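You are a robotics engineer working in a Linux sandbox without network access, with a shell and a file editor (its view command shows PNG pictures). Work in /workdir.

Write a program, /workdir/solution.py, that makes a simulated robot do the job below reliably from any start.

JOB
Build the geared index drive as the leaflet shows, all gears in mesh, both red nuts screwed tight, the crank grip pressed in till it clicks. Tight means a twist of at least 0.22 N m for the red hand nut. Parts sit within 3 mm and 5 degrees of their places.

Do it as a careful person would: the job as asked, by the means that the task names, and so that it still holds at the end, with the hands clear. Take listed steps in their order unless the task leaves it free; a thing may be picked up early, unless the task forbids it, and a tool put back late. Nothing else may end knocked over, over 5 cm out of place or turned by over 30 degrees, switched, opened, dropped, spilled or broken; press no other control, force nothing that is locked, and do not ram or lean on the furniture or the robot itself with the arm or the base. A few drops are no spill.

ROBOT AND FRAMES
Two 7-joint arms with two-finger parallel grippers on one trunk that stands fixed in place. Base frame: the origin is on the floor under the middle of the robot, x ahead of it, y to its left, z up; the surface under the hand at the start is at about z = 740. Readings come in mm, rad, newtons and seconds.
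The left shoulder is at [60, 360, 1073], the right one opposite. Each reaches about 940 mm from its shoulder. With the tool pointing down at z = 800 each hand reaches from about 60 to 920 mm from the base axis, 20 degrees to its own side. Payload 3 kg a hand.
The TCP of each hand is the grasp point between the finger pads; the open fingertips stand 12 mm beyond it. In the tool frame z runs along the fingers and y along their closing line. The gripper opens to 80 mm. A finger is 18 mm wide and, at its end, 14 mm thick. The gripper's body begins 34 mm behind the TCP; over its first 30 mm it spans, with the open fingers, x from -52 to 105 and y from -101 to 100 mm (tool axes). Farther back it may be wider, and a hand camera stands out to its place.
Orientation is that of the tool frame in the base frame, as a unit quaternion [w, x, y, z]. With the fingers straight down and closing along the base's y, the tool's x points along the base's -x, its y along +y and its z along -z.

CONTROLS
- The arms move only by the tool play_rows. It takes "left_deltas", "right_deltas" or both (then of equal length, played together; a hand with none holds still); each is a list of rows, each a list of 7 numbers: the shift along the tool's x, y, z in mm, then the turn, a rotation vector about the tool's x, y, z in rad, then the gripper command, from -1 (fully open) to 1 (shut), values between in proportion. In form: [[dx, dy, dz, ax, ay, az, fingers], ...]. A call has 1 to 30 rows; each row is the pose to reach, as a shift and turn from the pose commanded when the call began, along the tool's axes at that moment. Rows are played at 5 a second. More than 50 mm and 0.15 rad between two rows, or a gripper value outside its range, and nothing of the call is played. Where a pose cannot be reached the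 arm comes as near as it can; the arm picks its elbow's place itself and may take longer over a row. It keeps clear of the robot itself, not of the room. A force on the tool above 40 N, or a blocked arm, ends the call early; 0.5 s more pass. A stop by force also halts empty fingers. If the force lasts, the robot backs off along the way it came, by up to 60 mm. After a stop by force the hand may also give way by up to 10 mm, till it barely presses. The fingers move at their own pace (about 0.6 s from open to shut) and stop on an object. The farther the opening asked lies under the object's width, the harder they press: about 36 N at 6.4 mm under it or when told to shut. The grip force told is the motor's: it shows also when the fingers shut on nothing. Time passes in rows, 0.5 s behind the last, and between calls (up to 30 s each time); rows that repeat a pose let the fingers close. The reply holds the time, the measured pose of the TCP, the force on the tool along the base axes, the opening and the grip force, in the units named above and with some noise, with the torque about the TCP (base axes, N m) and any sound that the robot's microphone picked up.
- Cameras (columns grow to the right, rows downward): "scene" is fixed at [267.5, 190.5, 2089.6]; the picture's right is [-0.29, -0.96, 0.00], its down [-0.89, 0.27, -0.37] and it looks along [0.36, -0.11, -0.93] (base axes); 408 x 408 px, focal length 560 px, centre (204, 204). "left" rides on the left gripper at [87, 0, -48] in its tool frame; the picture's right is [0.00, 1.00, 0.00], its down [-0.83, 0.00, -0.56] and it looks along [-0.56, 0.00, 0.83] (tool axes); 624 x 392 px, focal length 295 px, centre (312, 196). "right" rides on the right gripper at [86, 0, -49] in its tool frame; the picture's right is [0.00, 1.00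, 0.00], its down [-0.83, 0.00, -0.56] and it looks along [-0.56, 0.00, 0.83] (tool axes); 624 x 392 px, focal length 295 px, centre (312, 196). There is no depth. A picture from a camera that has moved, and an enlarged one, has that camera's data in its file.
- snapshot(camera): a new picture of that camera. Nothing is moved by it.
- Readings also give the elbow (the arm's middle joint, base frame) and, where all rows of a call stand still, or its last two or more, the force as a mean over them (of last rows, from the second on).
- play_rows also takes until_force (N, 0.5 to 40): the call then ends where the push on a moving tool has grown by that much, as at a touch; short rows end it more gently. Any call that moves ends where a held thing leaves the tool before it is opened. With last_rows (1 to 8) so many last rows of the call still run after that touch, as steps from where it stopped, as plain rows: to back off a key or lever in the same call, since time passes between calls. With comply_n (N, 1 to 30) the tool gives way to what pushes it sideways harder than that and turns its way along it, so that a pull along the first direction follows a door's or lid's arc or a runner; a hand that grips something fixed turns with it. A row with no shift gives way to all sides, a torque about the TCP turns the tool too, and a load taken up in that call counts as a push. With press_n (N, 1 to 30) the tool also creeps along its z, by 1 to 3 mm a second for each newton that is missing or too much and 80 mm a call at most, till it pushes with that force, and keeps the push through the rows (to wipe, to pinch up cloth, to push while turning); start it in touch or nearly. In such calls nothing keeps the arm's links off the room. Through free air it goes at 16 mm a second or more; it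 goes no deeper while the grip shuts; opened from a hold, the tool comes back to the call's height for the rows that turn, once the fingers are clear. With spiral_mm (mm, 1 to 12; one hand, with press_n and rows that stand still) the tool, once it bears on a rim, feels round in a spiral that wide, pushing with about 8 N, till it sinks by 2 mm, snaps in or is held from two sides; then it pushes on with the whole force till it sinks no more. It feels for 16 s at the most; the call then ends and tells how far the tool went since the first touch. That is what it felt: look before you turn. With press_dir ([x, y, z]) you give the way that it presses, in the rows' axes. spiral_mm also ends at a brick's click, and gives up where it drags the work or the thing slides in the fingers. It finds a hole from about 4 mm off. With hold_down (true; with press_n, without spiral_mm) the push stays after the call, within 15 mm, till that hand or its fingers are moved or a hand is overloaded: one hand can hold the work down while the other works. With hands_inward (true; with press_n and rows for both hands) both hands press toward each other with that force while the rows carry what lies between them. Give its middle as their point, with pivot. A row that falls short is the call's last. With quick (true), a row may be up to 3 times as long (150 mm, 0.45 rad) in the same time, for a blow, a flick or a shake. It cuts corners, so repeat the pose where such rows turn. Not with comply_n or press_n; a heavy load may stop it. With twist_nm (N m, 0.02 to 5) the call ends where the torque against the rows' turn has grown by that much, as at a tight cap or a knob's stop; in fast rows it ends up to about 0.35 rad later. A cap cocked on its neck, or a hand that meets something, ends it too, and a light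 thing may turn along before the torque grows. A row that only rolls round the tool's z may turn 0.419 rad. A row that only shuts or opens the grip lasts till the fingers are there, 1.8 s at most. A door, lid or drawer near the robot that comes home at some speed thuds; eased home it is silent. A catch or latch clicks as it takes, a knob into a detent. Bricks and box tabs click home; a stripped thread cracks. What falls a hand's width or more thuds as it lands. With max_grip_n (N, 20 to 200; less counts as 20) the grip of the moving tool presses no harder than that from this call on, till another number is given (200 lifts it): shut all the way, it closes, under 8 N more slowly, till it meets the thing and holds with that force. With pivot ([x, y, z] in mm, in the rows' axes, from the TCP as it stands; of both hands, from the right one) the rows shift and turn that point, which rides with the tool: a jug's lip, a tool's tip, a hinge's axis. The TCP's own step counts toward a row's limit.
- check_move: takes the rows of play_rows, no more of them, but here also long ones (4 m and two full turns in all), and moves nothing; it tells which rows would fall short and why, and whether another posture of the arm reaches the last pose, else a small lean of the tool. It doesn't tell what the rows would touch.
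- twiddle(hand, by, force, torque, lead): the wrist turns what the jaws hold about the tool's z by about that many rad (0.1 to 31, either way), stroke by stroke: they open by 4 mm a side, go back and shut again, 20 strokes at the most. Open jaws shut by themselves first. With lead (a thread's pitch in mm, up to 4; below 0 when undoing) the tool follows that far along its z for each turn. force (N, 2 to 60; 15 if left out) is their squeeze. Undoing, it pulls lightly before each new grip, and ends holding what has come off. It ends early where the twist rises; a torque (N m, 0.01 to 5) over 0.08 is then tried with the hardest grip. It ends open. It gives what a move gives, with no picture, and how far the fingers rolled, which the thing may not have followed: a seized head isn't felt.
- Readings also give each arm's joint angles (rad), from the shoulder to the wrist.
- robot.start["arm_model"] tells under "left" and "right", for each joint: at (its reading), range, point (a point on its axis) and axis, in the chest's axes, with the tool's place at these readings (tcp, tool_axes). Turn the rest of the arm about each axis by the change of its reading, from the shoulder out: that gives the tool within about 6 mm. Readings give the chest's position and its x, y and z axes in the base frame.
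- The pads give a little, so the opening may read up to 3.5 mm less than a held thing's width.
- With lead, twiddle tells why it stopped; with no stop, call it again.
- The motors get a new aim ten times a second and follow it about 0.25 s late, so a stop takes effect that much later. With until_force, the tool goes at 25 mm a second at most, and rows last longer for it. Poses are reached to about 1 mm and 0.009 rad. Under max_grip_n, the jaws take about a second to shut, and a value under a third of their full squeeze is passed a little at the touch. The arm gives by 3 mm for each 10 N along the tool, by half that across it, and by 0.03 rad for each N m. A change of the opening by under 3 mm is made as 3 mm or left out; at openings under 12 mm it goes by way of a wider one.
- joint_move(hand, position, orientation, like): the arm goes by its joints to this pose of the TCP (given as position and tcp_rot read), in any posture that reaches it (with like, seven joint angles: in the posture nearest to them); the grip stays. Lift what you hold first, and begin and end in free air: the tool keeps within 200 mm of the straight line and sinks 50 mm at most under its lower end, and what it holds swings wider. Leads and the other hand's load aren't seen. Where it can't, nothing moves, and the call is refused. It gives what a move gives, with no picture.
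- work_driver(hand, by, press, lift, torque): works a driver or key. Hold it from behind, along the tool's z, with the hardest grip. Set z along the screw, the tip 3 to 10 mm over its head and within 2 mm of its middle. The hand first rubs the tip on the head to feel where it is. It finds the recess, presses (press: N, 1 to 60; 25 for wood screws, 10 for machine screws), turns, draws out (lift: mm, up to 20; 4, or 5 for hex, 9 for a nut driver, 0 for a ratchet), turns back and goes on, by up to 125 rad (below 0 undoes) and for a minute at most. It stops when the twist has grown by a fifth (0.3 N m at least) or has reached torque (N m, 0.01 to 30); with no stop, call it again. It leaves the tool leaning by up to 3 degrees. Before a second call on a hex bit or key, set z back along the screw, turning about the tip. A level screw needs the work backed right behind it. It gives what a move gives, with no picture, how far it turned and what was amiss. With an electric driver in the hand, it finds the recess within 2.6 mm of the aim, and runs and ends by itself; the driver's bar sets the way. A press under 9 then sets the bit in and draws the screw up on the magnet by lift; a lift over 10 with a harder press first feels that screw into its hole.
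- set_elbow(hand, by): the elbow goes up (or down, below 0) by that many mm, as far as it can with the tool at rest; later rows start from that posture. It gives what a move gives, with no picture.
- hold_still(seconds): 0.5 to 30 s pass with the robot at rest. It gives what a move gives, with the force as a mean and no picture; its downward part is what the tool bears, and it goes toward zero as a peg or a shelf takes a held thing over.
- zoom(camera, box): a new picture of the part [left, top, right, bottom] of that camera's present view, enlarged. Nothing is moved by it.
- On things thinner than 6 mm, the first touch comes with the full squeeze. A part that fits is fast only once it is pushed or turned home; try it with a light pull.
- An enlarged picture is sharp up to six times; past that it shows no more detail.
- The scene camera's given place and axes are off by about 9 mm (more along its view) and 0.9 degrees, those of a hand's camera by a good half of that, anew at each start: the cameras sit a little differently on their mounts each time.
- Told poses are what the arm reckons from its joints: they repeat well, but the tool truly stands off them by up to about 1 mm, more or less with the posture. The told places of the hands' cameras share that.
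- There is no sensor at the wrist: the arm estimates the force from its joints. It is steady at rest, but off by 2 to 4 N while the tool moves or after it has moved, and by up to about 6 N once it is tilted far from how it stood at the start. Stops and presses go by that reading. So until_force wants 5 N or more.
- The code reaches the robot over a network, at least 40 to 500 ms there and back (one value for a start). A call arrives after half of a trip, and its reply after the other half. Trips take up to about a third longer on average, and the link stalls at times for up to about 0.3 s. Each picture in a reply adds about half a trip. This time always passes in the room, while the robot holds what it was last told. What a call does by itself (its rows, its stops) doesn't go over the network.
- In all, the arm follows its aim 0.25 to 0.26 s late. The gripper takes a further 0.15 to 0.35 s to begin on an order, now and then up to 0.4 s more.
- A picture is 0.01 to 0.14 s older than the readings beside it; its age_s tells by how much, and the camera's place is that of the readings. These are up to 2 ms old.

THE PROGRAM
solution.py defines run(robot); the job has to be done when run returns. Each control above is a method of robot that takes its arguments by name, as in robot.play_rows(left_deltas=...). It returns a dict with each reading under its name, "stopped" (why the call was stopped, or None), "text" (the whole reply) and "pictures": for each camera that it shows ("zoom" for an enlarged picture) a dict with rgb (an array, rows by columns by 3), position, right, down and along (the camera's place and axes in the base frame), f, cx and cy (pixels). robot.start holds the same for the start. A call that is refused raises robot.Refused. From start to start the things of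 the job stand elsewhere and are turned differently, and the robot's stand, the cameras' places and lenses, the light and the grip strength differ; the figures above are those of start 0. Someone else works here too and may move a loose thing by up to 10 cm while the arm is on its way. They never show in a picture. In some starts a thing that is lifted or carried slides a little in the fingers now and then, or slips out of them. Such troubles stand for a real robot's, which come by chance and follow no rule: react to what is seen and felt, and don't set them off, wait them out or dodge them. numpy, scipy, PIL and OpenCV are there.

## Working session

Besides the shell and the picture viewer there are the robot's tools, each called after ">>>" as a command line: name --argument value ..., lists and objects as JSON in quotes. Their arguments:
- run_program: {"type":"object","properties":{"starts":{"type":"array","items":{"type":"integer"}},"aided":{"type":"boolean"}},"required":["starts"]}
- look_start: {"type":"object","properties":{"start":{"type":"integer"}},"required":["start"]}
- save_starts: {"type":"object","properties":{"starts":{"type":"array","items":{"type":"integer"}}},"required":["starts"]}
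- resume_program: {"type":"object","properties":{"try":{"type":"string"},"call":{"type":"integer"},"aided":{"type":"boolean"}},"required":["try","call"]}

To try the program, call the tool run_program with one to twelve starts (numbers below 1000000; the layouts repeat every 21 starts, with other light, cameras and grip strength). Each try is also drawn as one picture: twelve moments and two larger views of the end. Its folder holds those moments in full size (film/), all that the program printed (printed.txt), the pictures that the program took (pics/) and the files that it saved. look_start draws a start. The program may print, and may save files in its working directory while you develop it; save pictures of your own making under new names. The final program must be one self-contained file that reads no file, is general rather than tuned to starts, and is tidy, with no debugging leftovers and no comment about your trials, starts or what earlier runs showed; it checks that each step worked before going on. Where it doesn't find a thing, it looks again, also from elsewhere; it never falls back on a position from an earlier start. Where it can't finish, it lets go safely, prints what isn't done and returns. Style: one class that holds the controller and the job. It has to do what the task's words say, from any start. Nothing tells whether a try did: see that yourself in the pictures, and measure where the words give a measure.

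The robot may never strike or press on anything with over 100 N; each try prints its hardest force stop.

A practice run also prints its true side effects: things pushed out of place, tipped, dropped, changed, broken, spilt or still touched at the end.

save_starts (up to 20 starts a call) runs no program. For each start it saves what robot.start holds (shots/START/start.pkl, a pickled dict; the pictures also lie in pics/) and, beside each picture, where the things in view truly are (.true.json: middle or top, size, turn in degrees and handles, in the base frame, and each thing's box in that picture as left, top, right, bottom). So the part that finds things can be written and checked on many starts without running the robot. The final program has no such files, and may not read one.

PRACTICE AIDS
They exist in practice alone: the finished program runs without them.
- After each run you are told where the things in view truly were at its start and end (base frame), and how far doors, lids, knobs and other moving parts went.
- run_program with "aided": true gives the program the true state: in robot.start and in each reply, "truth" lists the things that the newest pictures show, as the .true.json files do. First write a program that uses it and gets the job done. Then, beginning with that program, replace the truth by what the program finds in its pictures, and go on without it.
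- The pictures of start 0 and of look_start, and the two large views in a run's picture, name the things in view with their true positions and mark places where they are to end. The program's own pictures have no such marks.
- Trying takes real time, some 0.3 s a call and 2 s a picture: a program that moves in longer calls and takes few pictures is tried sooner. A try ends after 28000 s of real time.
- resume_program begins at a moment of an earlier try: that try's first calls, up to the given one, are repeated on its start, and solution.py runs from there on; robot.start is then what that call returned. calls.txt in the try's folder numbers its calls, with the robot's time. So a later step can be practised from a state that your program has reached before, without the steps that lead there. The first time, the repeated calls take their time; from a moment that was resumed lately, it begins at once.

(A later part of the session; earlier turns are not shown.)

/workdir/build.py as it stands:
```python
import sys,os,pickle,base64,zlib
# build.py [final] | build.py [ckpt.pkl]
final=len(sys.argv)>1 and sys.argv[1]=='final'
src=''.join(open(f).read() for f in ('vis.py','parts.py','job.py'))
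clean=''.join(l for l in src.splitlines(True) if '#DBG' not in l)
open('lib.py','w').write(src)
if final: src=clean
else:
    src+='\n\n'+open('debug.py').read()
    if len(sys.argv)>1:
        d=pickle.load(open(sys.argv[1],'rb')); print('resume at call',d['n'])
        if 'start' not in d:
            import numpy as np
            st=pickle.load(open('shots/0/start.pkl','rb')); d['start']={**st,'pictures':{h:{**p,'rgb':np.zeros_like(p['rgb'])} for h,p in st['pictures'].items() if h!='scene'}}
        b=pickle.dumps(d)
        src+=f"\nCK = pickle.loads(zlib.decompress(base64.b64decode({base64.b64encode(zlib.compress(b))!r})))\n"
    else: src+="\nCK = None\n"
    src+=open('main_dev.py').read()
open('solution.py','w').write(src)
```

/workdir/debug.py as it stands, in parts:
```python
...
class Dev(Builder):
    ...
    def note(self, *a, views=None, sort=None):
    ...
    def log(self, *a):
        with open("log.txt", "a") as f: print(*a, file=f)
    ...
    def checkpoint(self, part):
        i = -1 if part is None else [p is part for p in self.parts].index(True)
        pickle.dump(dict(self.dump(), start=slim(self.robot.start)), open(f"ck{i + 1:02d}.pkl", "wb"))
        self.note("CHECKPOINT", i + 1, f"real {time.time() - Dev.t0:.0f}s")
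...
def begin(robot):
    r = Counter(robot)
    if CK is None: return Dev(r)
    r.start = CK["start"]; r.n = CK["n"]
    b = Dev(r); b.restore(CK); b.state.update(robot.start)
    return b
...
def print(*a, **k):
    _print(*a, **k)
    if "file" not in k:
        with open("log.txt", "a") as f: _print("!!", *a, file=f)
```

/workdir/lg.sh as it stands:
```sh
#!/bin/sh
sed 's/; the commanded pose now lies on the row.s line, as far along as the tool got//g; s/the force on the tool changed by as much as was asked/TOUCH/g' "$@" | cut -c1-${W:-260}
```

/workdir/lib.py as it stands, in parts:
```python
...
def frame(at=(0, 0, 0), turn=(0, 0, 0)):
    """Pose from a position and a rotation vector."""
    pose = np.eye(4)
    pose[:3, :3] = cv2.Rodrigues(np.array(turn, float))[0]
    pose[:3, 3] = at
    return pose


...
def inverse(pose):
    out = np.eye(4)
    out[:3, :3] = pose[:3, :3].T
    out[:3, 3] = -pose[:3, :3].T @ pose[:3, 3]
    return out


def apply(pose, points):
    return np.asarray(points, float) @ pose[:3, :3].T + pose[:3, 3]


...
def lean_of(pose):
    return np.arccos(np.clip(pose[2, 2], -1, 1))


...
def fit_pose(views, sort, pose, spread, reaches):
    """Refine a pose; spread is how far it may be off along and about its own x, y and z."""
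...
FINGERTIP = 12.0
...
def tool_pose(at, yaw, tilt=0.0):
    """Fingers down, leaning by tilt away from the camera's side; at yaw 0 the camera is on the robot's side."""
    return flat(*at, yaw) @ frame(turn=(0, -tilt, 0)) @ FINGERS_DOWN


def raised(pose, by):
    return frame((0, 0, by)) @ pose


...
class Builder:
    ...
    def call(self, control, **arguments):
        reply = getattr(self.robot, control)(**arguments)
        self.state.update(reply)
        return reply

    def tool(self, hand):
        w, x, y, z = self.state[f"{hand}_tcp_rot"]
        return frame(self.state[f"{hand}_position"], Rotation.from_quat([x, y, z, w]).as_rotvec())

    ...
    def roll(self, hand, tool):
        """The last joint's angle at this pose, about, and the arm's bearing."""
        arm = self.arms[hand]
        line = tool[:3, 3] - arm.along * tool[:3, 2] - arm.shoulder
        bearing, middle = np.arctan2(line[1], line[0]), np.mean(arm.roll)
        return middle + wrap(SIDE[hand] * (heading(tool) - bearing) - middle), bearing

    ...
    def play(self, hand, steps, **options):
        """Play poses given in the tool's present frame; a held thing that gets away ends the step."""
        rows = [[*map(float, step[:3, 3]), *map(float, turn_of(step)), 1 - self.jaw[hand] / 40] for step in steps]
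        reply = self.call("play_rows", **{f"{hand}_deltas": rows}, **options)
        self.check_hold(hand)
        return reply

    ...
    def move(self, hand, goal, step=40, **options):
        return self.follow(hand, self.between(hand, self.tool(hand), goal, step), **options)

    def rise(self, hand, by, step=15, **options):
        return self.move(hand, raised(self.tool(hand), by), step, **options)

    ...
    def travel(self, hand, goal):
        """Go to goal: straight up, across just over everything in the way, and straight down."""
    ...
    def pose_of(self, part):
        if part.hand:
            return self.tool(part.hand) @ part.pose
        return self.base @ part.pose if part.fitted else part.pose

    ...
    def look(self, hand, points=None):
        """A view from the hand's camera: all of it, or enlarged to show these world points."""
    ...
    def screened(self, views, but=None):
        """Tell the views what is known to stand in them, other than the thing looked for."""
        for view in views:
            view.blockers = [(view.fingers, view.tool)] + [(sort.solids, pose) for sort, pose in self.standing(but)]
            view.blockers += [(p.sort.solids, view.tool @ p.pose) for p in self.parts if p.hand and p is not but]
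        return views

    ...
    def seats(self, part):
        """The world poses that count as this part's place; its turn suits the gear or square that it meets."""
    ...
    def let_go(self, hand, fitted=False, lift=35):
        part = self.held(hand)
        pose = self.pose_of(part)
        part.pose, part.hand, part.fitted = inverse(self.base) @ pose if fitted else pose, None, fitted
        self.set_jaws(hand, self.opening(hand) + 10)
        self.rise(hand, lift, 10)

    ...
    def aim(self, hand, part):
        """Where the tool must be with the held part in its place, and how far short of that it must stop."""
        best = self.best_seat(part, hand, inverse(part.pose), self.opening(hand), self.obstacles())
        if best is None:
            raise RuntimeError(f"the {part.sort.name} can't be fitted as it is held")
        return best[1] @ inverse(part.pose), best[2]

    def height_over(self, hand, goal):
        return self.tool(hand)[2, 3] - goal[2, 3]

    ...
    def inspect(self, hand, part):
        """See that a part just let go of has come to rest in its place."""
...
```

```bash
cd /workdir; W=400 ./lg.sh runs/012_start0/log.txt
```

```text
[360 554s]  step 0 <677.8 180.1 831.1 yaw 164.8 lean 179.2> -0.20 [0.8, -0.3, 2.9] [0.74, -0.25, 2.72] [-0.16, 0.08, 0.08] None
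[361 555s]  step 1 <678.0 180.0 830.8 yaw 164.8 lean 179.1> -0.50 [0.7, -0.2, 4.6] [0.58, -0.1, 4.63] [-0.15, 0.08, 0.08] None
TRUTH [('crank gear', [687.0, 151.0, 786.0], -73.0, 1, [766.0, 806.0]), ('crank arm', [683.0, 164.0, 799.0], 107.0, 3, [792.0, 807.0]), ('crank grip', [678.0, 180.0, 817.0], -103.0, 0, [796.0, 838.0])]
[363 557s]  step 2 <678.0 180.3 830.8 yaw 164.8 lean 179.1> -0.50 [1.0, -0.2, 5.2] [0.39, 0.06, 5.83] [-0.17, 0.07, 0.06] None
[364 558s]  step 3 <678.5 180.2 830.6 yaw 164.8 lean 179.1> -0.70 [0.3, 0.2, 6.4] [0.1, 0.16, 6.42] [-0.18, 0.09, 0.06] None
TRUTH [('crank gear', [687.0, 151.0, 786.0], -74.0, 1, [765.0, 806.0]), ('crank arm', [683.0, 164.0, 799.0], 106.0, 4, [791.0, 808.0]), ('crank grip', [679.0, 180.0, 817.0], -103.0, 0, [796.0, 838.0])]
[366 560s]  step 4 <678.3 180.5 830.3 yaw 164.8 lean 179.1> -1.00 [0.6, 0.2, 7.9] [0.52, 0.29, 7.97] [-0.2, 0.05, 0.05] None
[367 561s]  step 5 <678.3 180.7 830.1 yaw 164.8 lean 179.1> -1.20 [0.5, 0.3, 7.8] [0.53, 0.26, 7.83] [-0.18, 0.06, 0.06] None
TRUTH [('crank gear', [687.0, 151.0, 786.0], -74.0, 1, [765.0, 806.0]), ('crank arm', [683.0, 164.0, 799.0], 106.0, 5, [791.0, 808.0]), ('crank grip', [678.0, 180.0, 816.0], -103.0, 0, [795.0, 837.0])]
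[369 563s]  step 6 <678.4 181.0 829.8 yaw 164.8 lean 179.1> -1.50 [0.2, 0.5, 9.6] [0.19, 0.51, 9.73] [-0.22, 0.04, 0.05] None
[370 564s]  step 7 <678.4 181.0 829.8 yaw 164.8 lean 179.1> -1.50 [0.4, 0.5, 9.6] [0.34, 0.49, 9.6] [-0.23, 0.04, 0.05] None
TRUTH [('crank gear', [687.0, 151.0, 786.0], -74.0, 1, [765.0, 807.0]), ('crank arm', [683.0, 164.0, 799.0], 106.0, 6, [790.0, 808.0]), ('crank grip', [679.0, 181.0, 816.0], -103.0, 1, [795.0, 837.0])]
[372 566s]  step 8 <678.6 180.9 829.4 yaw 164.8 lean 179.1> -1.90 [-0.2, 1.5, 12.0] [-0.32, 1.42, 11.97] [-0.23, 0.07, 0.04] None
[373 567s]  step 9 <678.6 181.0 829.2 yaw 164.8 lean 179.1> -2.10 [-0.1, 1.6, 11.6] [-0.15, 1.63, 11.64] [-0.21, 0.07, 0.06] None
TRUTH [('crank gear', [687.0, 151.0, 786.0], -74.0, 1, [765.0, 806.0]), ('crank arm', [684.0, 164.0, 799.0], 106.0, 7, [790.0, 809.0]), ('crank grip', [679.0, 181.0, 815.0], -103.0, 2, [794.0, 837.0])]
[375 569s]  step 10 <678.9 181.0 828.9 yaw 164.8 lean 179.1> -2.40 [-0.6, 2.4, 13.6] [-0.75, 2.5, 13.73] [-0.2, 0.07, 0.05] None
[376 570s]  step 11 <679.4 181.2 828.4 yaw 164.8 lean 179.1> -2.90 [-1.4, 2.4, 15.2] [-1.43, 2.79, 15.29] [-0.3, 0.09, 0.06] None
TRUTH [('crank gear', [687.0, 151.0, 786.0], -75.0, 1, [765.0, 806.0]), ('crank arm', [684.0, 164.0, 799.0], 105.0, 7, [789.0, 809.0]), ('crank grip', [680.0, 181.0, 815.0], -103.0, 2, [793.0, 837.0])]
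[378 572s]  step 12 <679.6 181.2 828.2 yaw 164.8 lean 179.1> -3.10 [-0.6, 2.7, 14.7] [-0.76, 2.69, 14.75] [-0.21, 0.08, 0.05] None
[379 573s]  step 13 <679.3 181.5 827.9 yaw 164.9 lean 179.1> -3.40 [-0.2, 2.1, 14.9] [-0.24, 2.1, 14.92] [-0.24, 0.05, 0.03] None
TRUTH [('crank gear', [687.0, 151.0, 786.0], -75.0, 1, [765.0, 806.0]), ('crank arm', [684.0, 164.0, 799.0], 104.0, 8, [789.0, 809.0]), ('crank grip', [680.0, 181.0, 815.0], -103.0, 3, [793.0, 836.0])]
[381 575s]  step 14 <679.8 181.6 827.6 yaw 164.9 lean 179.0> -3.70 [-1.8, 2.8, 17.1] [-2.06, 2.76, 17.21] [-0.27, 0.07, 0.03] None
[382 576s]  step 15 <679.6 181.4 827.5 yaw 164.9 lean 179.1> -3.80 [-1.0, 3.2, 17.1] [-0.97, 3.23, 17.18] [-0.27, 0.04, 0.05] None
TRUTH [('crank gear', [687.0, 151.0, 786.0], -76.0, 1, [765.0, 806.0]), ('crank arm', [684.0, 164.0, 799.0], 104.0, 8, [789.0, 809.0]), ('crank grip', [680.0, 181.0, 814.0], -103.0, 3, [793.0, 836.0])]
[384 578s]  step 16 <679.7 181.5 827.4 yaw 164.9 lean 179.0> -3.90 [-1.2, 3.5, 19.3] [-1.33, 2.89, 19.01] [-0.27, 0.05, 0.03] None
[385 579s]  step 17 <679.8 181.4 827.3 yaw 164.9 lean 179.0> -4.00 [-1.7, 4.0, 21.0] [-1.76, 4.02, 21.0] [-0.29, 0.05, 0.03] None
TRUTH [('crank gear', [687.0, 151.0, 786.0], -76.0, 1, [765.0, 806.0]), ('crank arm', [685.0, 164.0, 799.0], 103.0, 8, [789.0, 809.0]), ('crank grip', [680.0, 181.0, 814.0], -103.0, 3, [792.0, 836.0])]
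[387 581s]  step 18 <680.0 181.5 827.3 yaw 164.9 lean 178.9> -4.00 [-2.4, 4.4, 22.8] [-2.56, 4.38, 22.9] [-0.33, 0.09, 0.0] None
[388 582s]  step 19 <680.3 181.6 827.2 yaw 164.9 lean 178.8> -4.10 [-3.2, 4.8, 24.6] [-3.37, 4.76, 24.75] [-0.33, 0.09, -0.03] None
TRUTH [('crank gear', [687.0, 151.0, 786.0], -77.0, 1, [765.0, 806.0]), ('crank arm', [685.0, 164.0, 799.0], 103.0, 8, [789.0, 809.0]), ('crank grip', [681.0, 181.0, 814.0], -103.0, 3, [792.0, 836.0])]
[390 584s]  step 20 <680.6 181.9 826.8 yaw 164.9 lean 179.0> -4.50 [-2.7, 5.0, 24.0] [-2.71, 5.03, 24.03] [-0.32, 0.08, -0.01] None
[391 585s]  step 21 <681.0 182.4 826.3 yaw 164.9 lean 178.8> -5.00 [-3.7, 5.2, 25.8] [-3.78, 5.32, 25.93] [-0.33, 0.1, -0.04] None
TRUTH [('crank gear', [687.0, 151.0, 786.0], -78.0, 1, [765.0, 807.0]), ('crank arm', [685.0, 164.0, 799.0], 102.0, 10, [788.0, 810.0]), ('crank grip', [681.0, 182.0, 814.0], -103.0, 5, [792.0, 836.0])]
['stopped', 'text', 'clock', 'left_position', 'left_tcp_rot', 'left_contact_force', 'left_mean force', 'left_moment', 'left_gripper_width', 'left_finger_force', 'left_joint angles', 'left_elbow', 'right_position', 'right_tcp_rot', 'right_contact_force', 'right_mean force', 'right_moment', 'right_gripper_width', 'right_finger_force', 'right_joint angles', 'right_elbow', "left joints allow a turn ab
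[392 585s]  CHECKPOINT 1 real 227s
   <393 play_rows> None ['heard: snap']
[393 587s]  back <678.0 181.5 826.1 yaw 164.8 lean 179.6> [3.6, 4.4, 14.0] [0.0, -0.08, 0.13]
TRUTH [('crank gear', [687.0, 150.0, 786.0], -76.0, 1, [765.0, 807.0]), ('crank arm', [683.0, 163.0, 799.0], 103.0, 9, [788.0, 810.0]), ('crank grip', [678.0, 181.0, 814.0], -103.0, 5, [791.0, 836.0])]
TRUTH [('crank gear', [687.0, 150.0, 786.0], -76.0, 0, [766.0, 806.0]), ('crank arm', [684.0, 163.0, 800.0], 104.0, 5, [791.0, 809.0]), ('crank grip', [679.0, 181.0, 815.0], -102.0, 5, [793.0, 838.0])]
TRUTH [('crank gear', [687.0, 150.0, 786.0], -76.0, 0, [766.0, 806.0]), ('crank arm', [684.0, 163.0, 800.0], 104.0, 5, [791.0, 809.0]), ('crank grip', [679.0, 181.0, 815.0], -102.0, 5, [793.0, 838.0])]
[400 603s] o001 fitted crank grip 0.57 <677.9 181.4 793.6 yaw -30.2 lean 0.0> local <-111.7 -50.9 36.7 yaw 59.7 lean 0.0>
```

```bash
cd /workdir && cat > main_dev.py <<'E'
def truth(b, hand, names=("crank grip", "crank arm", "crank gear")):
    r = b.robot.snapshot(camera=hand)
    b.log("TRUTH", [(t["name"], t["centre"], t["yaw"], t["tilt"], t["foot_top_z"]) for t in r.get("truth", []) if any(n in t["name"] for n in names)])
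def run(robot):
    b = begin(robot)
    try:
        p = b.parts[13]; hand = p.hand
        goal = b.tool(hand)
        arm = b.pose_of(p.mate)
        def tipped(a, out=0):
            return arm @ frame((out, 0, 0), (0, np.radians(a), 0)) @ inverse(arm) @ goal
        done = False
        for F in (8, 12, 16, 20, 24, 28):
            for angles in ((2, 4, 6, 6, 6), (4, 2, 0, 0, 0)):
                start = tipped(0 if angles[0] == 2 else 6)
                r = b.play(hand, [inverse(start) @ tipped(a) for a in angles], press_n=F)
                b.note("step", F, angles[-1], b.tool(hand), b.height_over(hand, goal), r[f"{hand}_contact_force"], r.get(f"{hand}_mean force"), r[f"{hand}_moment"], r.get("heard"))
                truth(b, hand)
                if "snap" in r["text"]: done = True; break
            if done: break
        b.log(list(r.keys()))
        b.checkpoint(b.parts[0])
        for k in range(3):
            b.move(hand, tipped(0, 1.0), 2)
            b.note("back", b.tool(hand), b.state[f"{hand}_contact_force"], b.state[f"{hand}_moment"])
        truth(b, hand)
        b.let_go(hand, True)
        truth(b, hand)
        b.call("hold_still", seconds=10)
        truth(b, hand)
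        b.inspect(hand, p)
    except Exception:
        print(traceback.format_exc())
E
python3 build.py runs/011_start0/ck01.pkl
```

```text
resume at call 359
```

>>> resume_program --try "011_start0" --call 359 --aided true

```text
start 0: the program ran to its end; ended at 579 s after 18 calls; force stops 0; side effects: none; picture: runs/013_start0/film.png
truly, at the start (base frame, mm): short white spacer middle [655.0, 321.0, 753.0], turned -73.0 degrees; short white spacer middle [637.0, 378.0, 753.0], turned -73.0 degrees; tall blue spacer middle [620.0, 436.0, 759.0], turned -73.0 degrees; middle gear middle [644.0, -158.0, 752.0], turned -103.0 degrees; crank gear middle [895.0, 293.0, 760.0], turned -98.0 degrees; walnut pinion middle [648.0, -308.0, 746.0], turned -109.0 degrees; marked index gear middle [796.0, -334.0, 752.0], turned -88.0 degrees; beech pillar middle [717.0, 339.0, 771.0], turned -73.0 degrees; beech pillar middle [700.0, 397.0, 771.0], turned -73.0 degrees; cherry bridge middle [861.0, 22.0, 746.0], turned -91.0 degrees; crank arm middle [848.0, 401.0, 746.0], turned -87.0 degrees; red hand nut middle [765.0, -174.0, 749.0], turned -60.0 degrees; red hand nut middle [828.0, -178.0, 749.0], turned -69.0 degrees; crank grip middle [683.0, 454.0, 771.0], turned -73.0 degrees; drive base middle [730.0, 70.0, 785.0], turned -90.0 degrees; peg board middle [668.0, 390.0, 751.0], turned -73.0 degrees
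truly, at the end (base frame, mm): middle gear middle [749.0, 115.0, 778.0], turned -180.0 degrees; crank gear middle [687.0, 151.0, 786.0], turned -75.0 degrees; walnut pinion middle [749.0, 114.0, 784.0], turned -90.0 degrees; marked index gear middle [749.0, 31.0, 791.0], turned -84.0 degrees; beech pillar middle [749.0, 182.0, 780.0], turned -83.0 degrees; beech pillar middle [749.0, -48.0, 780.0], turned -160.0 degrees; cherry bridge middle [861.0, 22.0, 746.0], turned -91.0 degrees; crank arm middle [683.0, 163.0, 800.0], turned 105.0 degrees; red hand nut middle [765.0, -174.0, 749.0], turned -60.0 degrees; red hand nut middle [828.0, -178.0, 749.0], turned -69.0 degrees; crank grip middle [678.0, 181.0, 815.0], turned -102.0 degrees; drive base middle [729.0, 70.0, 785.0], turned -90.0 degrees; peg board middle [668.0, 390.0, 751.0], turned -73.0 degrees; drive leaflet middle [1048.0, -34.0, 873.0], turned -99.0 degrees
```

```bash
cd /workdir; W=700 ./lg.sh runs/013_start0/log.txt
```

```text
[360 554s]  step 8 6 <677.7 184.1 828.4 yaw 164.8 lean 173.2> -2.80 [1.0, -0.2, 6.6] [0.81, -0.41, 6.62] [-0.19, 0.09, 0.01] None
TRUTH [('crank gear', [687.0, 151.0, 786.0], -74.0, 1, [765.0, 807.0]), ('crank arm', [683.0, 164.0, 799.0], 106.0, 9, [789.0, 810.0]), ('crank grip', [678.0, 182.0, 815.0], -104.0, 6, [792.0, 837.0])]
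[362 556s]  step 8 0 <679.2 180.9 829.2 yaw 164.8 lean 178.8> -2.00 [-1.0, 1.8, 8.6] [-1.05, 1.57, 8.6] [-0.19, -0.06, 0.04] None
TRUTH [('crank gear', [687.0, 151.0, 786.0], -75.0, 1, [765.0, 806.0]), ('crank arm', [684.0, 164.0, 799.0], 105.0, 6, [790.0, 808.0]), ('crank grip', [679.0, 181.0, 816.0], -103.0, 1, [794.0, 837.0])]
[364 558s]  step 12 6 <678.6 184.5 826.9 yaw 164.8 lean 173.2> -4.30 [-1.6, 2.8, 11.2] [-1.52, 2.33, 11.44] [-0.29, 0.01, -0.05] None
TRUTH [('crank gear', [687.0, 151.0, 786.0], -75.0, 1, [765.0, 807.0]), ('crank arm', [684.0, 164.0, 799.0], 105.0, 12, [787.0, 811.0]), ('crank grip', [679.0, 183.0, 813.0], -104.0, 7, [791.0, 836.0])]
   <366 play_rows> None ['heard: snap']
[366 560s]  step 12 0 <679.0 181.1 827.2 yaw 164.7 lean 179.2> -4.00 [-1.1, 5.6, 12.0] [-1.19, 4.98, 11.63] [-0.45, 0.07, -0.03] snap
TRUTH [('crank gear', [687.0, 151.0, 786.0], -76.0, 0, [766.0, 806.0]), ('crank arm', [684.0, 163.0, 799.0], 104.0, 8, [789.0, 809.0]), ('crank grip', [679.0, 181.0, 814.0], -103.0, 3, [792.0, 836.0])]
['stopped', 'text', 'clock', 'left_position', 'left_tcp_rot', 'left_contact_force', 'left_mean force', 'left_moment', 'left_gripper_width', 'left_finger_force', 'left_joint angles', 'left_elbow', 'right_position', 'right_tcp_rot', 'right_contact_force', 'right_mean force', 'right_moment', 'right_gripper_width', 'right_finger_force', 'right_joint angles', 'right_elbow', "left joints allow a turn about the tool's z of", 'chest position', 'chest axes', 'heard', 'truth', 'pictures']
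[367 560s]  CHECKPOINT 1 real 40s
[368 562s]  back <678.2 181.3 827.8 yaw 164.8 lean 179.1> [2.0, 2.1, 4.9] [-0.37, -0.02, 0.03]
[369 563s]  back <676.6 180.8 829.2 yaw 165.1 lean 178.9> [3.0, 1.3, -0.1] [-0.32, -0.1, 0.02]
[370 564s]  back <676.8 181.0 829.6 yaw 164.6 lean 179.2> [1.3, 1.6, -1.9] [-0.24, 0.06, -0.05]
TRUTH [('crank gear', [687.0, 151.0, 786.0], -75.0, 1, [765.0, 807.0]), ('crank arm', [683.0, 164.0, 801.0], 105.0, 3, [793.0, 808.0]), ('crank grip', [677.0, 181.0, 817.0], -103.0, 3, [795.0, 839.0])]
TRUTH [('crank gear', [687.0, 151.0, 786.0], -75.0, 0, [766.0, 806.0]), ('crank arm', [683.0, 163.0, 800.0], 105.0, 5, [791.0, 809.0]), ('crank grip', [678.0, 181.0, 815.0], -102.0, 5, [793.0, 838.0])]
TRUTH [('crank gear', [687.0, 151.0, 786.0], -75.0, 0, [766.0, 806.0]), ('crank arm', [683.0, 163.0, 800.0], 105.0, 5, [791.0, 809.0]), ('crank grip', [678.0, 181.0, 815.0], -102.0, 5, [793.0, 838.0])]
[377 578s] o001 fitted crank grip 0.56 <676.7 181.5 793.8 yaw -30.5 lean 0.0> local <-111.8 -52.1 36.9 yaw 59.5 lean 0.0>
```

```bash
cd /workdir && cat > main_dev.py <<'E'
def truth(b, hand, names=("crank grip", "crank arm", "crank gear")):
    r = b.robot.snapshot(camera=hand)
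    b.log("TRUTH", [(t["name"], t["centre"], t["yaw"], t["tilt"], t["foot_top_z"]) for t in r.get("truth", []) if any(n in t["name"] for n in names)])
def lean(b, hand, p):
    for q in (p, p.mate):
        views = b.screened([b.look(hand, apply(b.pose_of(q), q.sort.cloud))], q)
        pose, share = fit_pose(views, q.sort, b.pose_of(q), (1, 1, 1, .06, .06, .03), (3, 2, 1, .6, .5))
        b.note("lean", q.sort.name, share, pose, np.degrees(lean_of(pose)), views=views, sort=q.sort)
def run(robot):
    b = begin(robot)
    try:
        p = b.parts[13]; hand = p.hand
        goal = b.seats(p)[0]; goal = b.aim(hand, p)[0]
        arm = b.pose_of(p.mate)
        def tipped(a, out=0, up=0):
            return arm @ frame((out, 0, up), (0, np.radians(a), 0)) @ inverse(arm) @ goal
        b.note("goal", goal)
        for k in range(2):
            b.move(hand, tipped(-4, 0, -2), 2)
            b.note("back", b.tool(hand), b.state[f"{hand}_contact_force"], b.state[f"{hand}_moment"])
        truth(b, hand)
        b.move(hand, tipped(-4, 2, -2), 2)
        b.note("out", b.tool(hand), b.state[f"{hand}_contact_force"], b.state[f"{hand}_moment"])
        truth(b, hand)
        b.let_go(hand, True)
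        truth(b, hand)
        b.call("hold_still", seconds=10)
        truth(b, hand)
        p.pose = inverse(b.base) @ b.seats(p)[0]
        # fingertips on the back end
        b.jaw[hand] = 0
        spot = arm @ tool_pose((-20, 0, 12 + FINGERTIP), 0)
        spot = min((spot @ frame(turn=(0, 0, a)) for a in (0, np.pi)), key=lambda s: abs(b.roll(hand, s)[0]))
        b.rise(hand, 20)
        b.move(hand, raised(spot, 55)); b.move(hand, raised(spot, 8), 10)
        b.move(hand, raised(spot, -3), 2, until_force=6)
        b.note("tip", b.tool(hand), b.height_over(hand, spot), b.state[f"{hand}_contact_force"])
        truth(b, hand)
        b.move(hand, frame(2 * arm[:3, 0]) @ b.tool(hand), 1)
        b.note("tip out", b.tool(hand), b.height_over(hand, spot), b.state[f"{hand}_contact_force"])
        truth(b, hand)
        b.rise(hand, 4, 0.7)
        truth(b, hand)
        b.rise(hand, 50)
        truth(b, hand)
        b.call("hold_still", seconds=20)
        truth(b, hand)
        b.jaw[hand] = 80.0
        pts = apply(b.pose_of(p), p.sort.cloud)
        tool = tool_pose((0, 0, 0), 0.26, np.radians(-25))
        cam = tool @ b.lens[hand] @ b.mount[hand]
        b.travel(hand, frame(pts.mean(0) - 190 * cam[:3, 2] - cam[:3, 3]) @ tool)
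        lean(b, hand, p)
        truth(b, hand)
    except Exception:
        print(traceback.format_exc())
E
python3 build.py runs/013_start0/ck01.pkl
```

```text
resume at call 367
```

>>> resume_program --try "013_start0" --call 367 --aided true

```text
start 0: the program ran to its end; ended at 621 s after 27 calls; force stops 0; side effects: none; picture: runs/014_start0/film.png
truly, at the start (base frame, mm): short white spacer middle [655.0, 321.0, 753.0], turned -73.0 degrees; short white spacer middle [637.0, 378.0, 753.0], turned -73.0 degrees; tall blue spacer middle [620.0, 436.0, 759.0], turned -73.0 degrees; middle gear middle [644.0, -158.0, 752.0], turned -103.0 degrees; crank gear middle [895.0, 293.0, 760.0], turned -98.0 degrees; walnut pinion middle [648.0, -308.0, 746.0], turned -109.0 degrees; marked index gear middle [796.0, -334.0, 752.0], turned -88.0 degrees; beech pillar middle [717.0, 339.0, 771.0], turned -73.0 degrees; beech pillar middle [700.0, 397.0, 771.0], turned -73.0 degrees; cherry bridge middle [861.0, 22.0, 746.0], turned -91.0 degrees; crank arm middle [848.0, 401.0, 746.0], turned -87.0 degrees; red hand nut middle [765.0, -174.0, 749.0], turned -60.0 degrees; red hand nut middle [828.0, -178.0, 749.0], turned -69.0 degrees; crank grip middle [683.0, 454.0, 771.0], turned -73.0 degrees; drive base middle [730.0, 70.0, 785.0], turned -90.0 degrees; peg board middle [668.0, 390.0, 751.0], turned -73.0 degrees
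truly, at the end (base frame, mm): middle gear middle [749.0, 115.0, 778.0], turned 180.0 degrees; crank gear middle [687.0, 151.0, 786.0], turned -74.0 degrees; walnut pinion middle [749.0, 114.0, 784.0], turned -90.0 degrees; marked index gear middle [750.0, 31.0, 791.0], turned -84.0 degrees; beech pillar middle [749.0, 182.0, 780.0], turned -83.0 degrees; beech pillar middle [749.0, -48.0, 780.0], turned -160.0 degrees; cherry bridge middle [861.0, 22.0, 746.0], turned -91.0 degrees; crank arm middle [683.0, 164.0, 800.0], turned 106.0 degrees; red hand nut middle [765.0, -174.0, 749.0], turned -60.0 degrees; red hand nut middle [828.0, -178.0, 749.0], turned -69.0 degrees; crank grip middle [679.0, 181.0, 816.0], turned -102.0 degrees; drive base middle [729.0, 70.0, 785.0], turned -90.0 degrees; peg board middle [668.0, 390.0, 751.0], turned -73.0 degrees; drive leaflet middle [1048.0, -34.0, 873.0], turned -99.0 degrees
```

```bash
cd /workdir; W=400 ./lg.sh runs/014_start0/log.txt; ls runs/014_start0
```

```text
[367 560s]  goal <677.5 180.8 831.4 yaw 164.8 lean 179.2>
[368 563s]  back <678.9 179.0 828.9 yaw 164.9 lean 176.7> [1.0, 2.8, 7.3] [-0.24, 0.02, -0.01]
[369 564s]  back <678.1 178.1 829.5 yaw 165.2 lean 176.2> [2.9, 3.4, 4.6] [-0.21, -0.01, 0.02]
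TRUTH [('crank gear', [687.0, 151.0, 786.0], -75.0, 1, [765.0, 806.0]), ('crank arm', [683.0, 163.0, 800.0], 105.0, 2, [793.0, 807.0]), ('crank grip', [678.0, 179.0, 816.0], -103.0, 2, [795.0, 838.0])]
[371 566s]  out <678.0 178.6 829.4 yaw 165.0 lean 176.6> [3.2, 1.4, 3.0] [-0.16, -0.04, 0.04]
TRUTH [('crank gear', [687.0, 151.0, 786.0], -75.0, 1, [765.0, 807.0]), ('crank arm', [683.0, 163.0, 800.0], 105.0, 2, [793.0, 807.0]), ('crank grip', [678.0, 179.0, 816.0], -103.0, 2, [795.0, 838.0])]
TRUTH [('crank gear', [687.0, 151.0, 786.0], -75.0, 0, [766.0, 806.0]), ('crank arm', [683.0, 163.0, 800.0], 105.0, 5, [791.0, 808.0]), ('crank grip', [678.0, 181.0, 815.0], -103.0, 5, [793.0, 838.0])]
TRUTH [('crank gear', [687.0, 151.0, 786.0], -75.0, 0, [766.0, 806.0]), ('crank arm', [683.0, 163.0, 800.0], 105.0, 5, [791.0, 808.0]), ('crank grip', [678.0, 181.0, 815.0], -103.0, 5, [793.0, 838.0])]
   <381 play_rows> stopped in row 6 (left hand): TOUCH []
[381 589s]  tip <687.7 144.8 818.2 yaw 104.8 lean 179.9> 1.15 [1.1, 0.9, -0.3]
TRUTH [('crank gear', [687.0, 151.0, 786.0], -74.0, 0, [766.0, 806.0]), ('crank arm', [684.0, 163.0, 800.0], 106.0, 0, [794.0, 806.0]), ('crank grip', [679.0, 180.0, 817.0], -102.0, 0, [796.0, 838.0])]
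[383 591s]  tip out <686.7 146.5 817.9 yaw 104.8 lean 179.9> 0.85 [1.5, 0.5, -0.7]
TRUTH [('crank gear', [687.0, 151.0, 786.0], -74.0, 0, [766.0, 806.0]), ('crank arm', [683.0, 164.0, 800.0], 106.0, 0, [794.0, 806.0]), ('crank grip', [679.0, 180.0, 817.0], -102.0, 0, [796.0, 838.0])]
TRUTH [('crank gear', [687.0, 151.0, 786.0], -74.0, 0, [766.0, 806.0]), ('crank arm', [683.0, 164.0, 800.0], 106.0, 4, [792.0, 808.0]), ('crank grip', [679.0, 181.0, 816.0], -102.0, 4, [794.0, 838.0])]
TRUTH [('crank gear', [687.0, 151.0, 786.0], -74.0, 0, [766.0, 806.0]), ('crank arm', [683.0, 164.0, 800.0], 106.0, 4, [792.0, 808.0]), ('crank grip', [679.0, 181.0, 816.0], -102.0, 4, [794.0, 838.0])]
TRUTH [('crank gear', [687.0, 151.0, 786.0], -74.0, 0, [766.0, 806.0]), ('crank arm', [683.0, 164.0, 800.0], 106.0, 4, [792.0, 808.0]), ('crank grip', [679.0, 181.0, 816.0], -102.0, 4, [794.0, 838.0])]
[392 620s] o001 lean crank grip 0.99 <678.4 179.7 793.1 yaw 104.8 lean 3.8> 3.79
[393 620s] o002 lean crank arm 0.86 <682.7 163.5 793.1 yaw 105.6 lean 2.6> 2.62
TRUTH [('crank gear', [687.0, 151.0, 786.0], -74.0, 0, [766.0, 806.0]), ('crank arm', [683.0, 164.0, 800.0], 106.0, 4, [792.0, 808.0]), ('crank grip', [679.0, 181.0, 816.0], -102.0, 4, [794.0, 838.0])]
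calls.txt
film
film.png
log.txt
o001.pkl
o001_lean_crank_grip.jpg
o002.pkl
o002_lean_crank_arm.jpg
pics
printed.txt
solution.py
trace.txt
```

```bash
cd /workdir && W=420 ./lg.sh runs/009_start0/log.txt | head -70; cat runs/009_start0/printed.txt; grep -n twiddle runs/00[89]_start0/trace.txt | cut -c1-300
```

```text
   <405 twiddle> the twist at the wrist rose to the torque asked for ['fingers rolled: 2.356', 'strokes: 3', 'stopped: the twist at the wrist rose to the torque asked for']
[405 787s]  twiddled <749.4 183.1 829.8 yaw 3.1 lean 179.0> 0.63 the twist at the wrist rose to the torque asked for 47.70 [1.2, 0.9, -0.7] [-0.26, 0.02, -0.05] {'stopped': 'the twist at the wrist rose to the torque asked for', 'clock': 786.7, 'fingers rolled': 2.356, 'strokes': 3, 'pictures': {}}
[407 788s] o001 fitted nut 0.65 <748.2 182.6 814.0 yaw -177.8 lean 0.0> local <-113.7 18.4 57.6 yaw -87.6 lean 0.0>
[407 788s]  CHECKPOINT 11 real 552s
[407 788s]  direct nut 6.33 right 0 -8.69
[411 798s] o002 relocate nut 0.86 <827.9 -178.4 738.7 yaw 51.0 lean 0.0>
[418 808s]  gripped 30.20 36.30 [0.8, -2.2, -0.3]
[422 814s] o003 base 0.73 0.67 <729.1 70.9 757.3 yaw -90.3 lean 0.1>
[424 816s] o004 hold nut 0.73 <747.6 -46.5 846.4 yaw 89.8 lean 0.2> moved [-0.13  1.07  0.26] [ 0.02  0.55 -0.24] width 30.20
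[429 821s]  lined up [ 0.4  -0.27 18.32] [-0.12  0.07  0.16] short 0
   <430 play_rows> stopped in row 8 (right hand): TOUCH []
[430 823s]  lowered [-0.    0.13  6.72] stopped in row 8 (right hand): TOUCH [2.2, 2.7, 0.1] [-0.2, 0.06, 0.09]
   <431 twiddle> None ['fingers rolled: 17.802', 'strokes: 7']
[431 889s]  twiddled <749.1 -48.3 834.2 yaw 88.5 lean 179.4> 3.52 None 47.50 [0.9, -0.2, -1.3] [0.13, 0.13, 0.04] {'stopped': None, 'clock': 888.9, 'fingers rolled': 17.802, 'strokes': 7, 'pictures': {}}
   <432 twiddle> None ['fingers rolled: 15.533', 'strokes: 6']
[432 954s]  twiddled <748.9 -48.3 830.9 yaw 98.3 lean 179.6> 0.22 None 47.50 [2.0, -0.8, -0.8] [0.0, 0.21, 0.2] {'stopped': None, 'clock': 954.2, 'fingers rolled': 15.533, 'strokes': 6, 'pictures': {}}
   <433 twiddle> the twist at the wrist rose to the torque asked for ['fingers rolled: 4.538', 'strokes: 4', 'stopped: the twist at the wrist rose to the torque asked for']
[433 992s]  twiddled <749.1 -48.8 829.6 yaw -116.8 lean 179.4> -1.08 the twist at the wrist rose to the torque asked for 47.70 [1.4, 0.0, -0.4] [-0.01, 0.2, 0.0] {'stopped': 'the twist at the wrist rose to the torque asked for', 'clock': 991.9, 'fingers rolled': 4.538, 'strokes': 4, 'pictures': {}}
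[435 994s] o005 fitted nut 0.80 <748.9 -47.6 813.0 yaw 62.4 lean 0.0> local <118.5 20.5 55.5 yaw 152.7 lean 0.0>
[435 994s]  CHECKPOINT 12 real 1090s
[435 994s]  direct crank arm 7.55 left 0 -29.55
[438 1000s] o006 relocate crank arm 0.83 <572.7 10.6 738.9 yaw -119.1 lean 0.0>
[445 1009s]  gripped 57.40 36.30 [2.2, 1.2, 0.0]
[449 1016s] o007 base 0.65 0.26 <728.0 69.8 756.8 yaw -90.0 lean 0.0>
[449 1016s] o008 fitted crank gear 0.82 <685.8 150.0 764.9 yaw 105.1 lean 0.0> local <-80.2 -42.2 8.1 yaw -164.9 lean 0.0>
[451 1017s] o009 hold crank arm 0.69 <680.8 162.1 821.7 yaw 105.3 lean 1.0> moved [-0.55 -0.76  0.68] [-0.07  0.51 -0.04] width 57.40
[456 1023s]  lined up [ 0.   -0.52 14.86] [ 0.27 -0.08  0.12] short 0
   <457 play_rows> stopped in row 6 (left hand): TOUCH []
[457 1025s]  lowered [ 0.6  -0.52 10.06] stopped in row 6 (left hand): TOUCH [0.6, 0.9, -1.1] [-0.18, 0.03, 0.01]
!! crank arm: the crank arm didn't go down
[461 1028s] o010 base 0.61 0.67 <728.4 68.6 756.9 yaw -90.0 lean 0.0>
[461 1028s] o011 fitted crank gear 0.82 <686.2 149.7 765.2 yaw 104.1 lean 0.0> local <-81.1 -42.1 8.2 yaw -165.9 lean 0.0>
[463 1030s] o012 hold crank arm 0.69 <681.5 161.9 822.7 yaw 104.6 lean 0.4> moved [-0.05 -0.02  0.05] [ 0.14 -0.09  0.22] width 57.40
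[468 1036s]  lined up [-0.52  0.08 14.93] [-0.21  0.2  -0.23] short 0
[469 1038s]  lowered [ 0.08  0.68 -0.77] None [0.6, 2.7, 0.7] [-0.39, 0.1, 0.0]
[472 1041s] o013 fitted crank arm 0.82 <682.2 162.5 792.7 yaw 103.2 lean 0.0> local <-93.9 -46.2 35.8 yaw -166.9 lean 0.0>
[472 1041s]  CHECKPOINT 13 real 1160s
[472 1041s]  direct crank grip 0.12 left 0 15.00
[476 1056s] o014 relocate crank grip 0.62 <681.3 453.9 748.2 yaw 0.0 lean 0.0>
[483 1064s]  gripped 19.60 35.70 [0.8, 0.9, -0.8]
!! crank grip: the base doesn't show clearly
!! crank grip: the base doesn't show clearly
!! crank grip: the base doesn't show clearly
crank arm: the crank arm didn't go down
crank grip: the base doesn't show clearly
crank grip: the base doesn't show clearly
crank grip: the base doesn't show clearly
runs/008_start0/trace.txt:72:402 twiddle left 694.3 [749.1, 183.5, 833.4] F [1.2, 0.5, -0.6] M [-0.17, 0.23, -0.14] w 47.5 0.0 q [-0.293, 0.949, 0.703, 1.489, -0.681, 0.951, -3.43]  {'hand': 'left', 'by': 31, 'force': 15, 'torque': 0.35, 'lead': 1.25} 
runs/008_start0/trace.txt:73:404 twiddle left 759.9 [748.5, 183.3, 830.4] F [1.2, 1.5, -0.8] M [-0.19, 0.08, -0.1] w 47.7 0.0 q [-0.29, 0.955, 0.698, 1.48, -0.663, 0.953, -3.451]  {'hand': 'left', 'by': 31, 'force': 15, 'torque': 0.35, 'lead': 1.25} 
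runs/009_start0/trace.txt:1:405 twiddle left 786.7 [749.4, 183.1, 829.8] F [1.2, 0.9, -0.7] M [-0.26, 0.02, -0.05] w 47.7 0.1 q [-0.173, 0.894, 0.538, 1.484, -0.506, 0.911, -2.573]  {'hand': 'left', 'by': 31, 'force': 15, 'torque': 0.35, 'lead': 1.25} the twist at the wrist rose to the torque asked 
runs/009_start0/trace.txt:22:431 twiddle right 888.9 [749.1, -48.3, 834.2] F [0.9, -0.2, -1.3] M [0.13, 0.13, 0.04] w 47.5 0.1 q [0.599, 0.972, -0.257, 1.21, 0.239, 0.995, 1.915]  {'hand': 'right', 'by': 31, 'force': 15, 'torque': 0.35, 'lead': 1.25} 
runs/009_start0/trace.txt:23:432 twiddle right 954.2 [748.9, -48.3, 830.9] F [2.0, -0.8, -0.8] M [0.0, 0.21, 0.2] w 47.5 0.1 q [0.569, 0.972, -0.216, 1.21, 0.22, 0.99, 1.749]  {'hand': 'right', 'by': 31, 'force': 15, 'torque': 0.35, 'lead': 1.25} 
runs/009_start0/trace.txt:24:433 twiddle right 991.9 [749.1, -48.8, 829.6] F [1.4, 0.0, -0.4] M [-0.01, 0.2, 0.0] w 47.7 0.1 q [0.284, 0.976, 0.209, 1.204, -0.209, 0.993, -0.583]  {'hand': 'right', 'by': 31, 'force': 15, 'torque': 0.35, 'lead': 1.25} the twist at the wrist rose to the torque asked f
```

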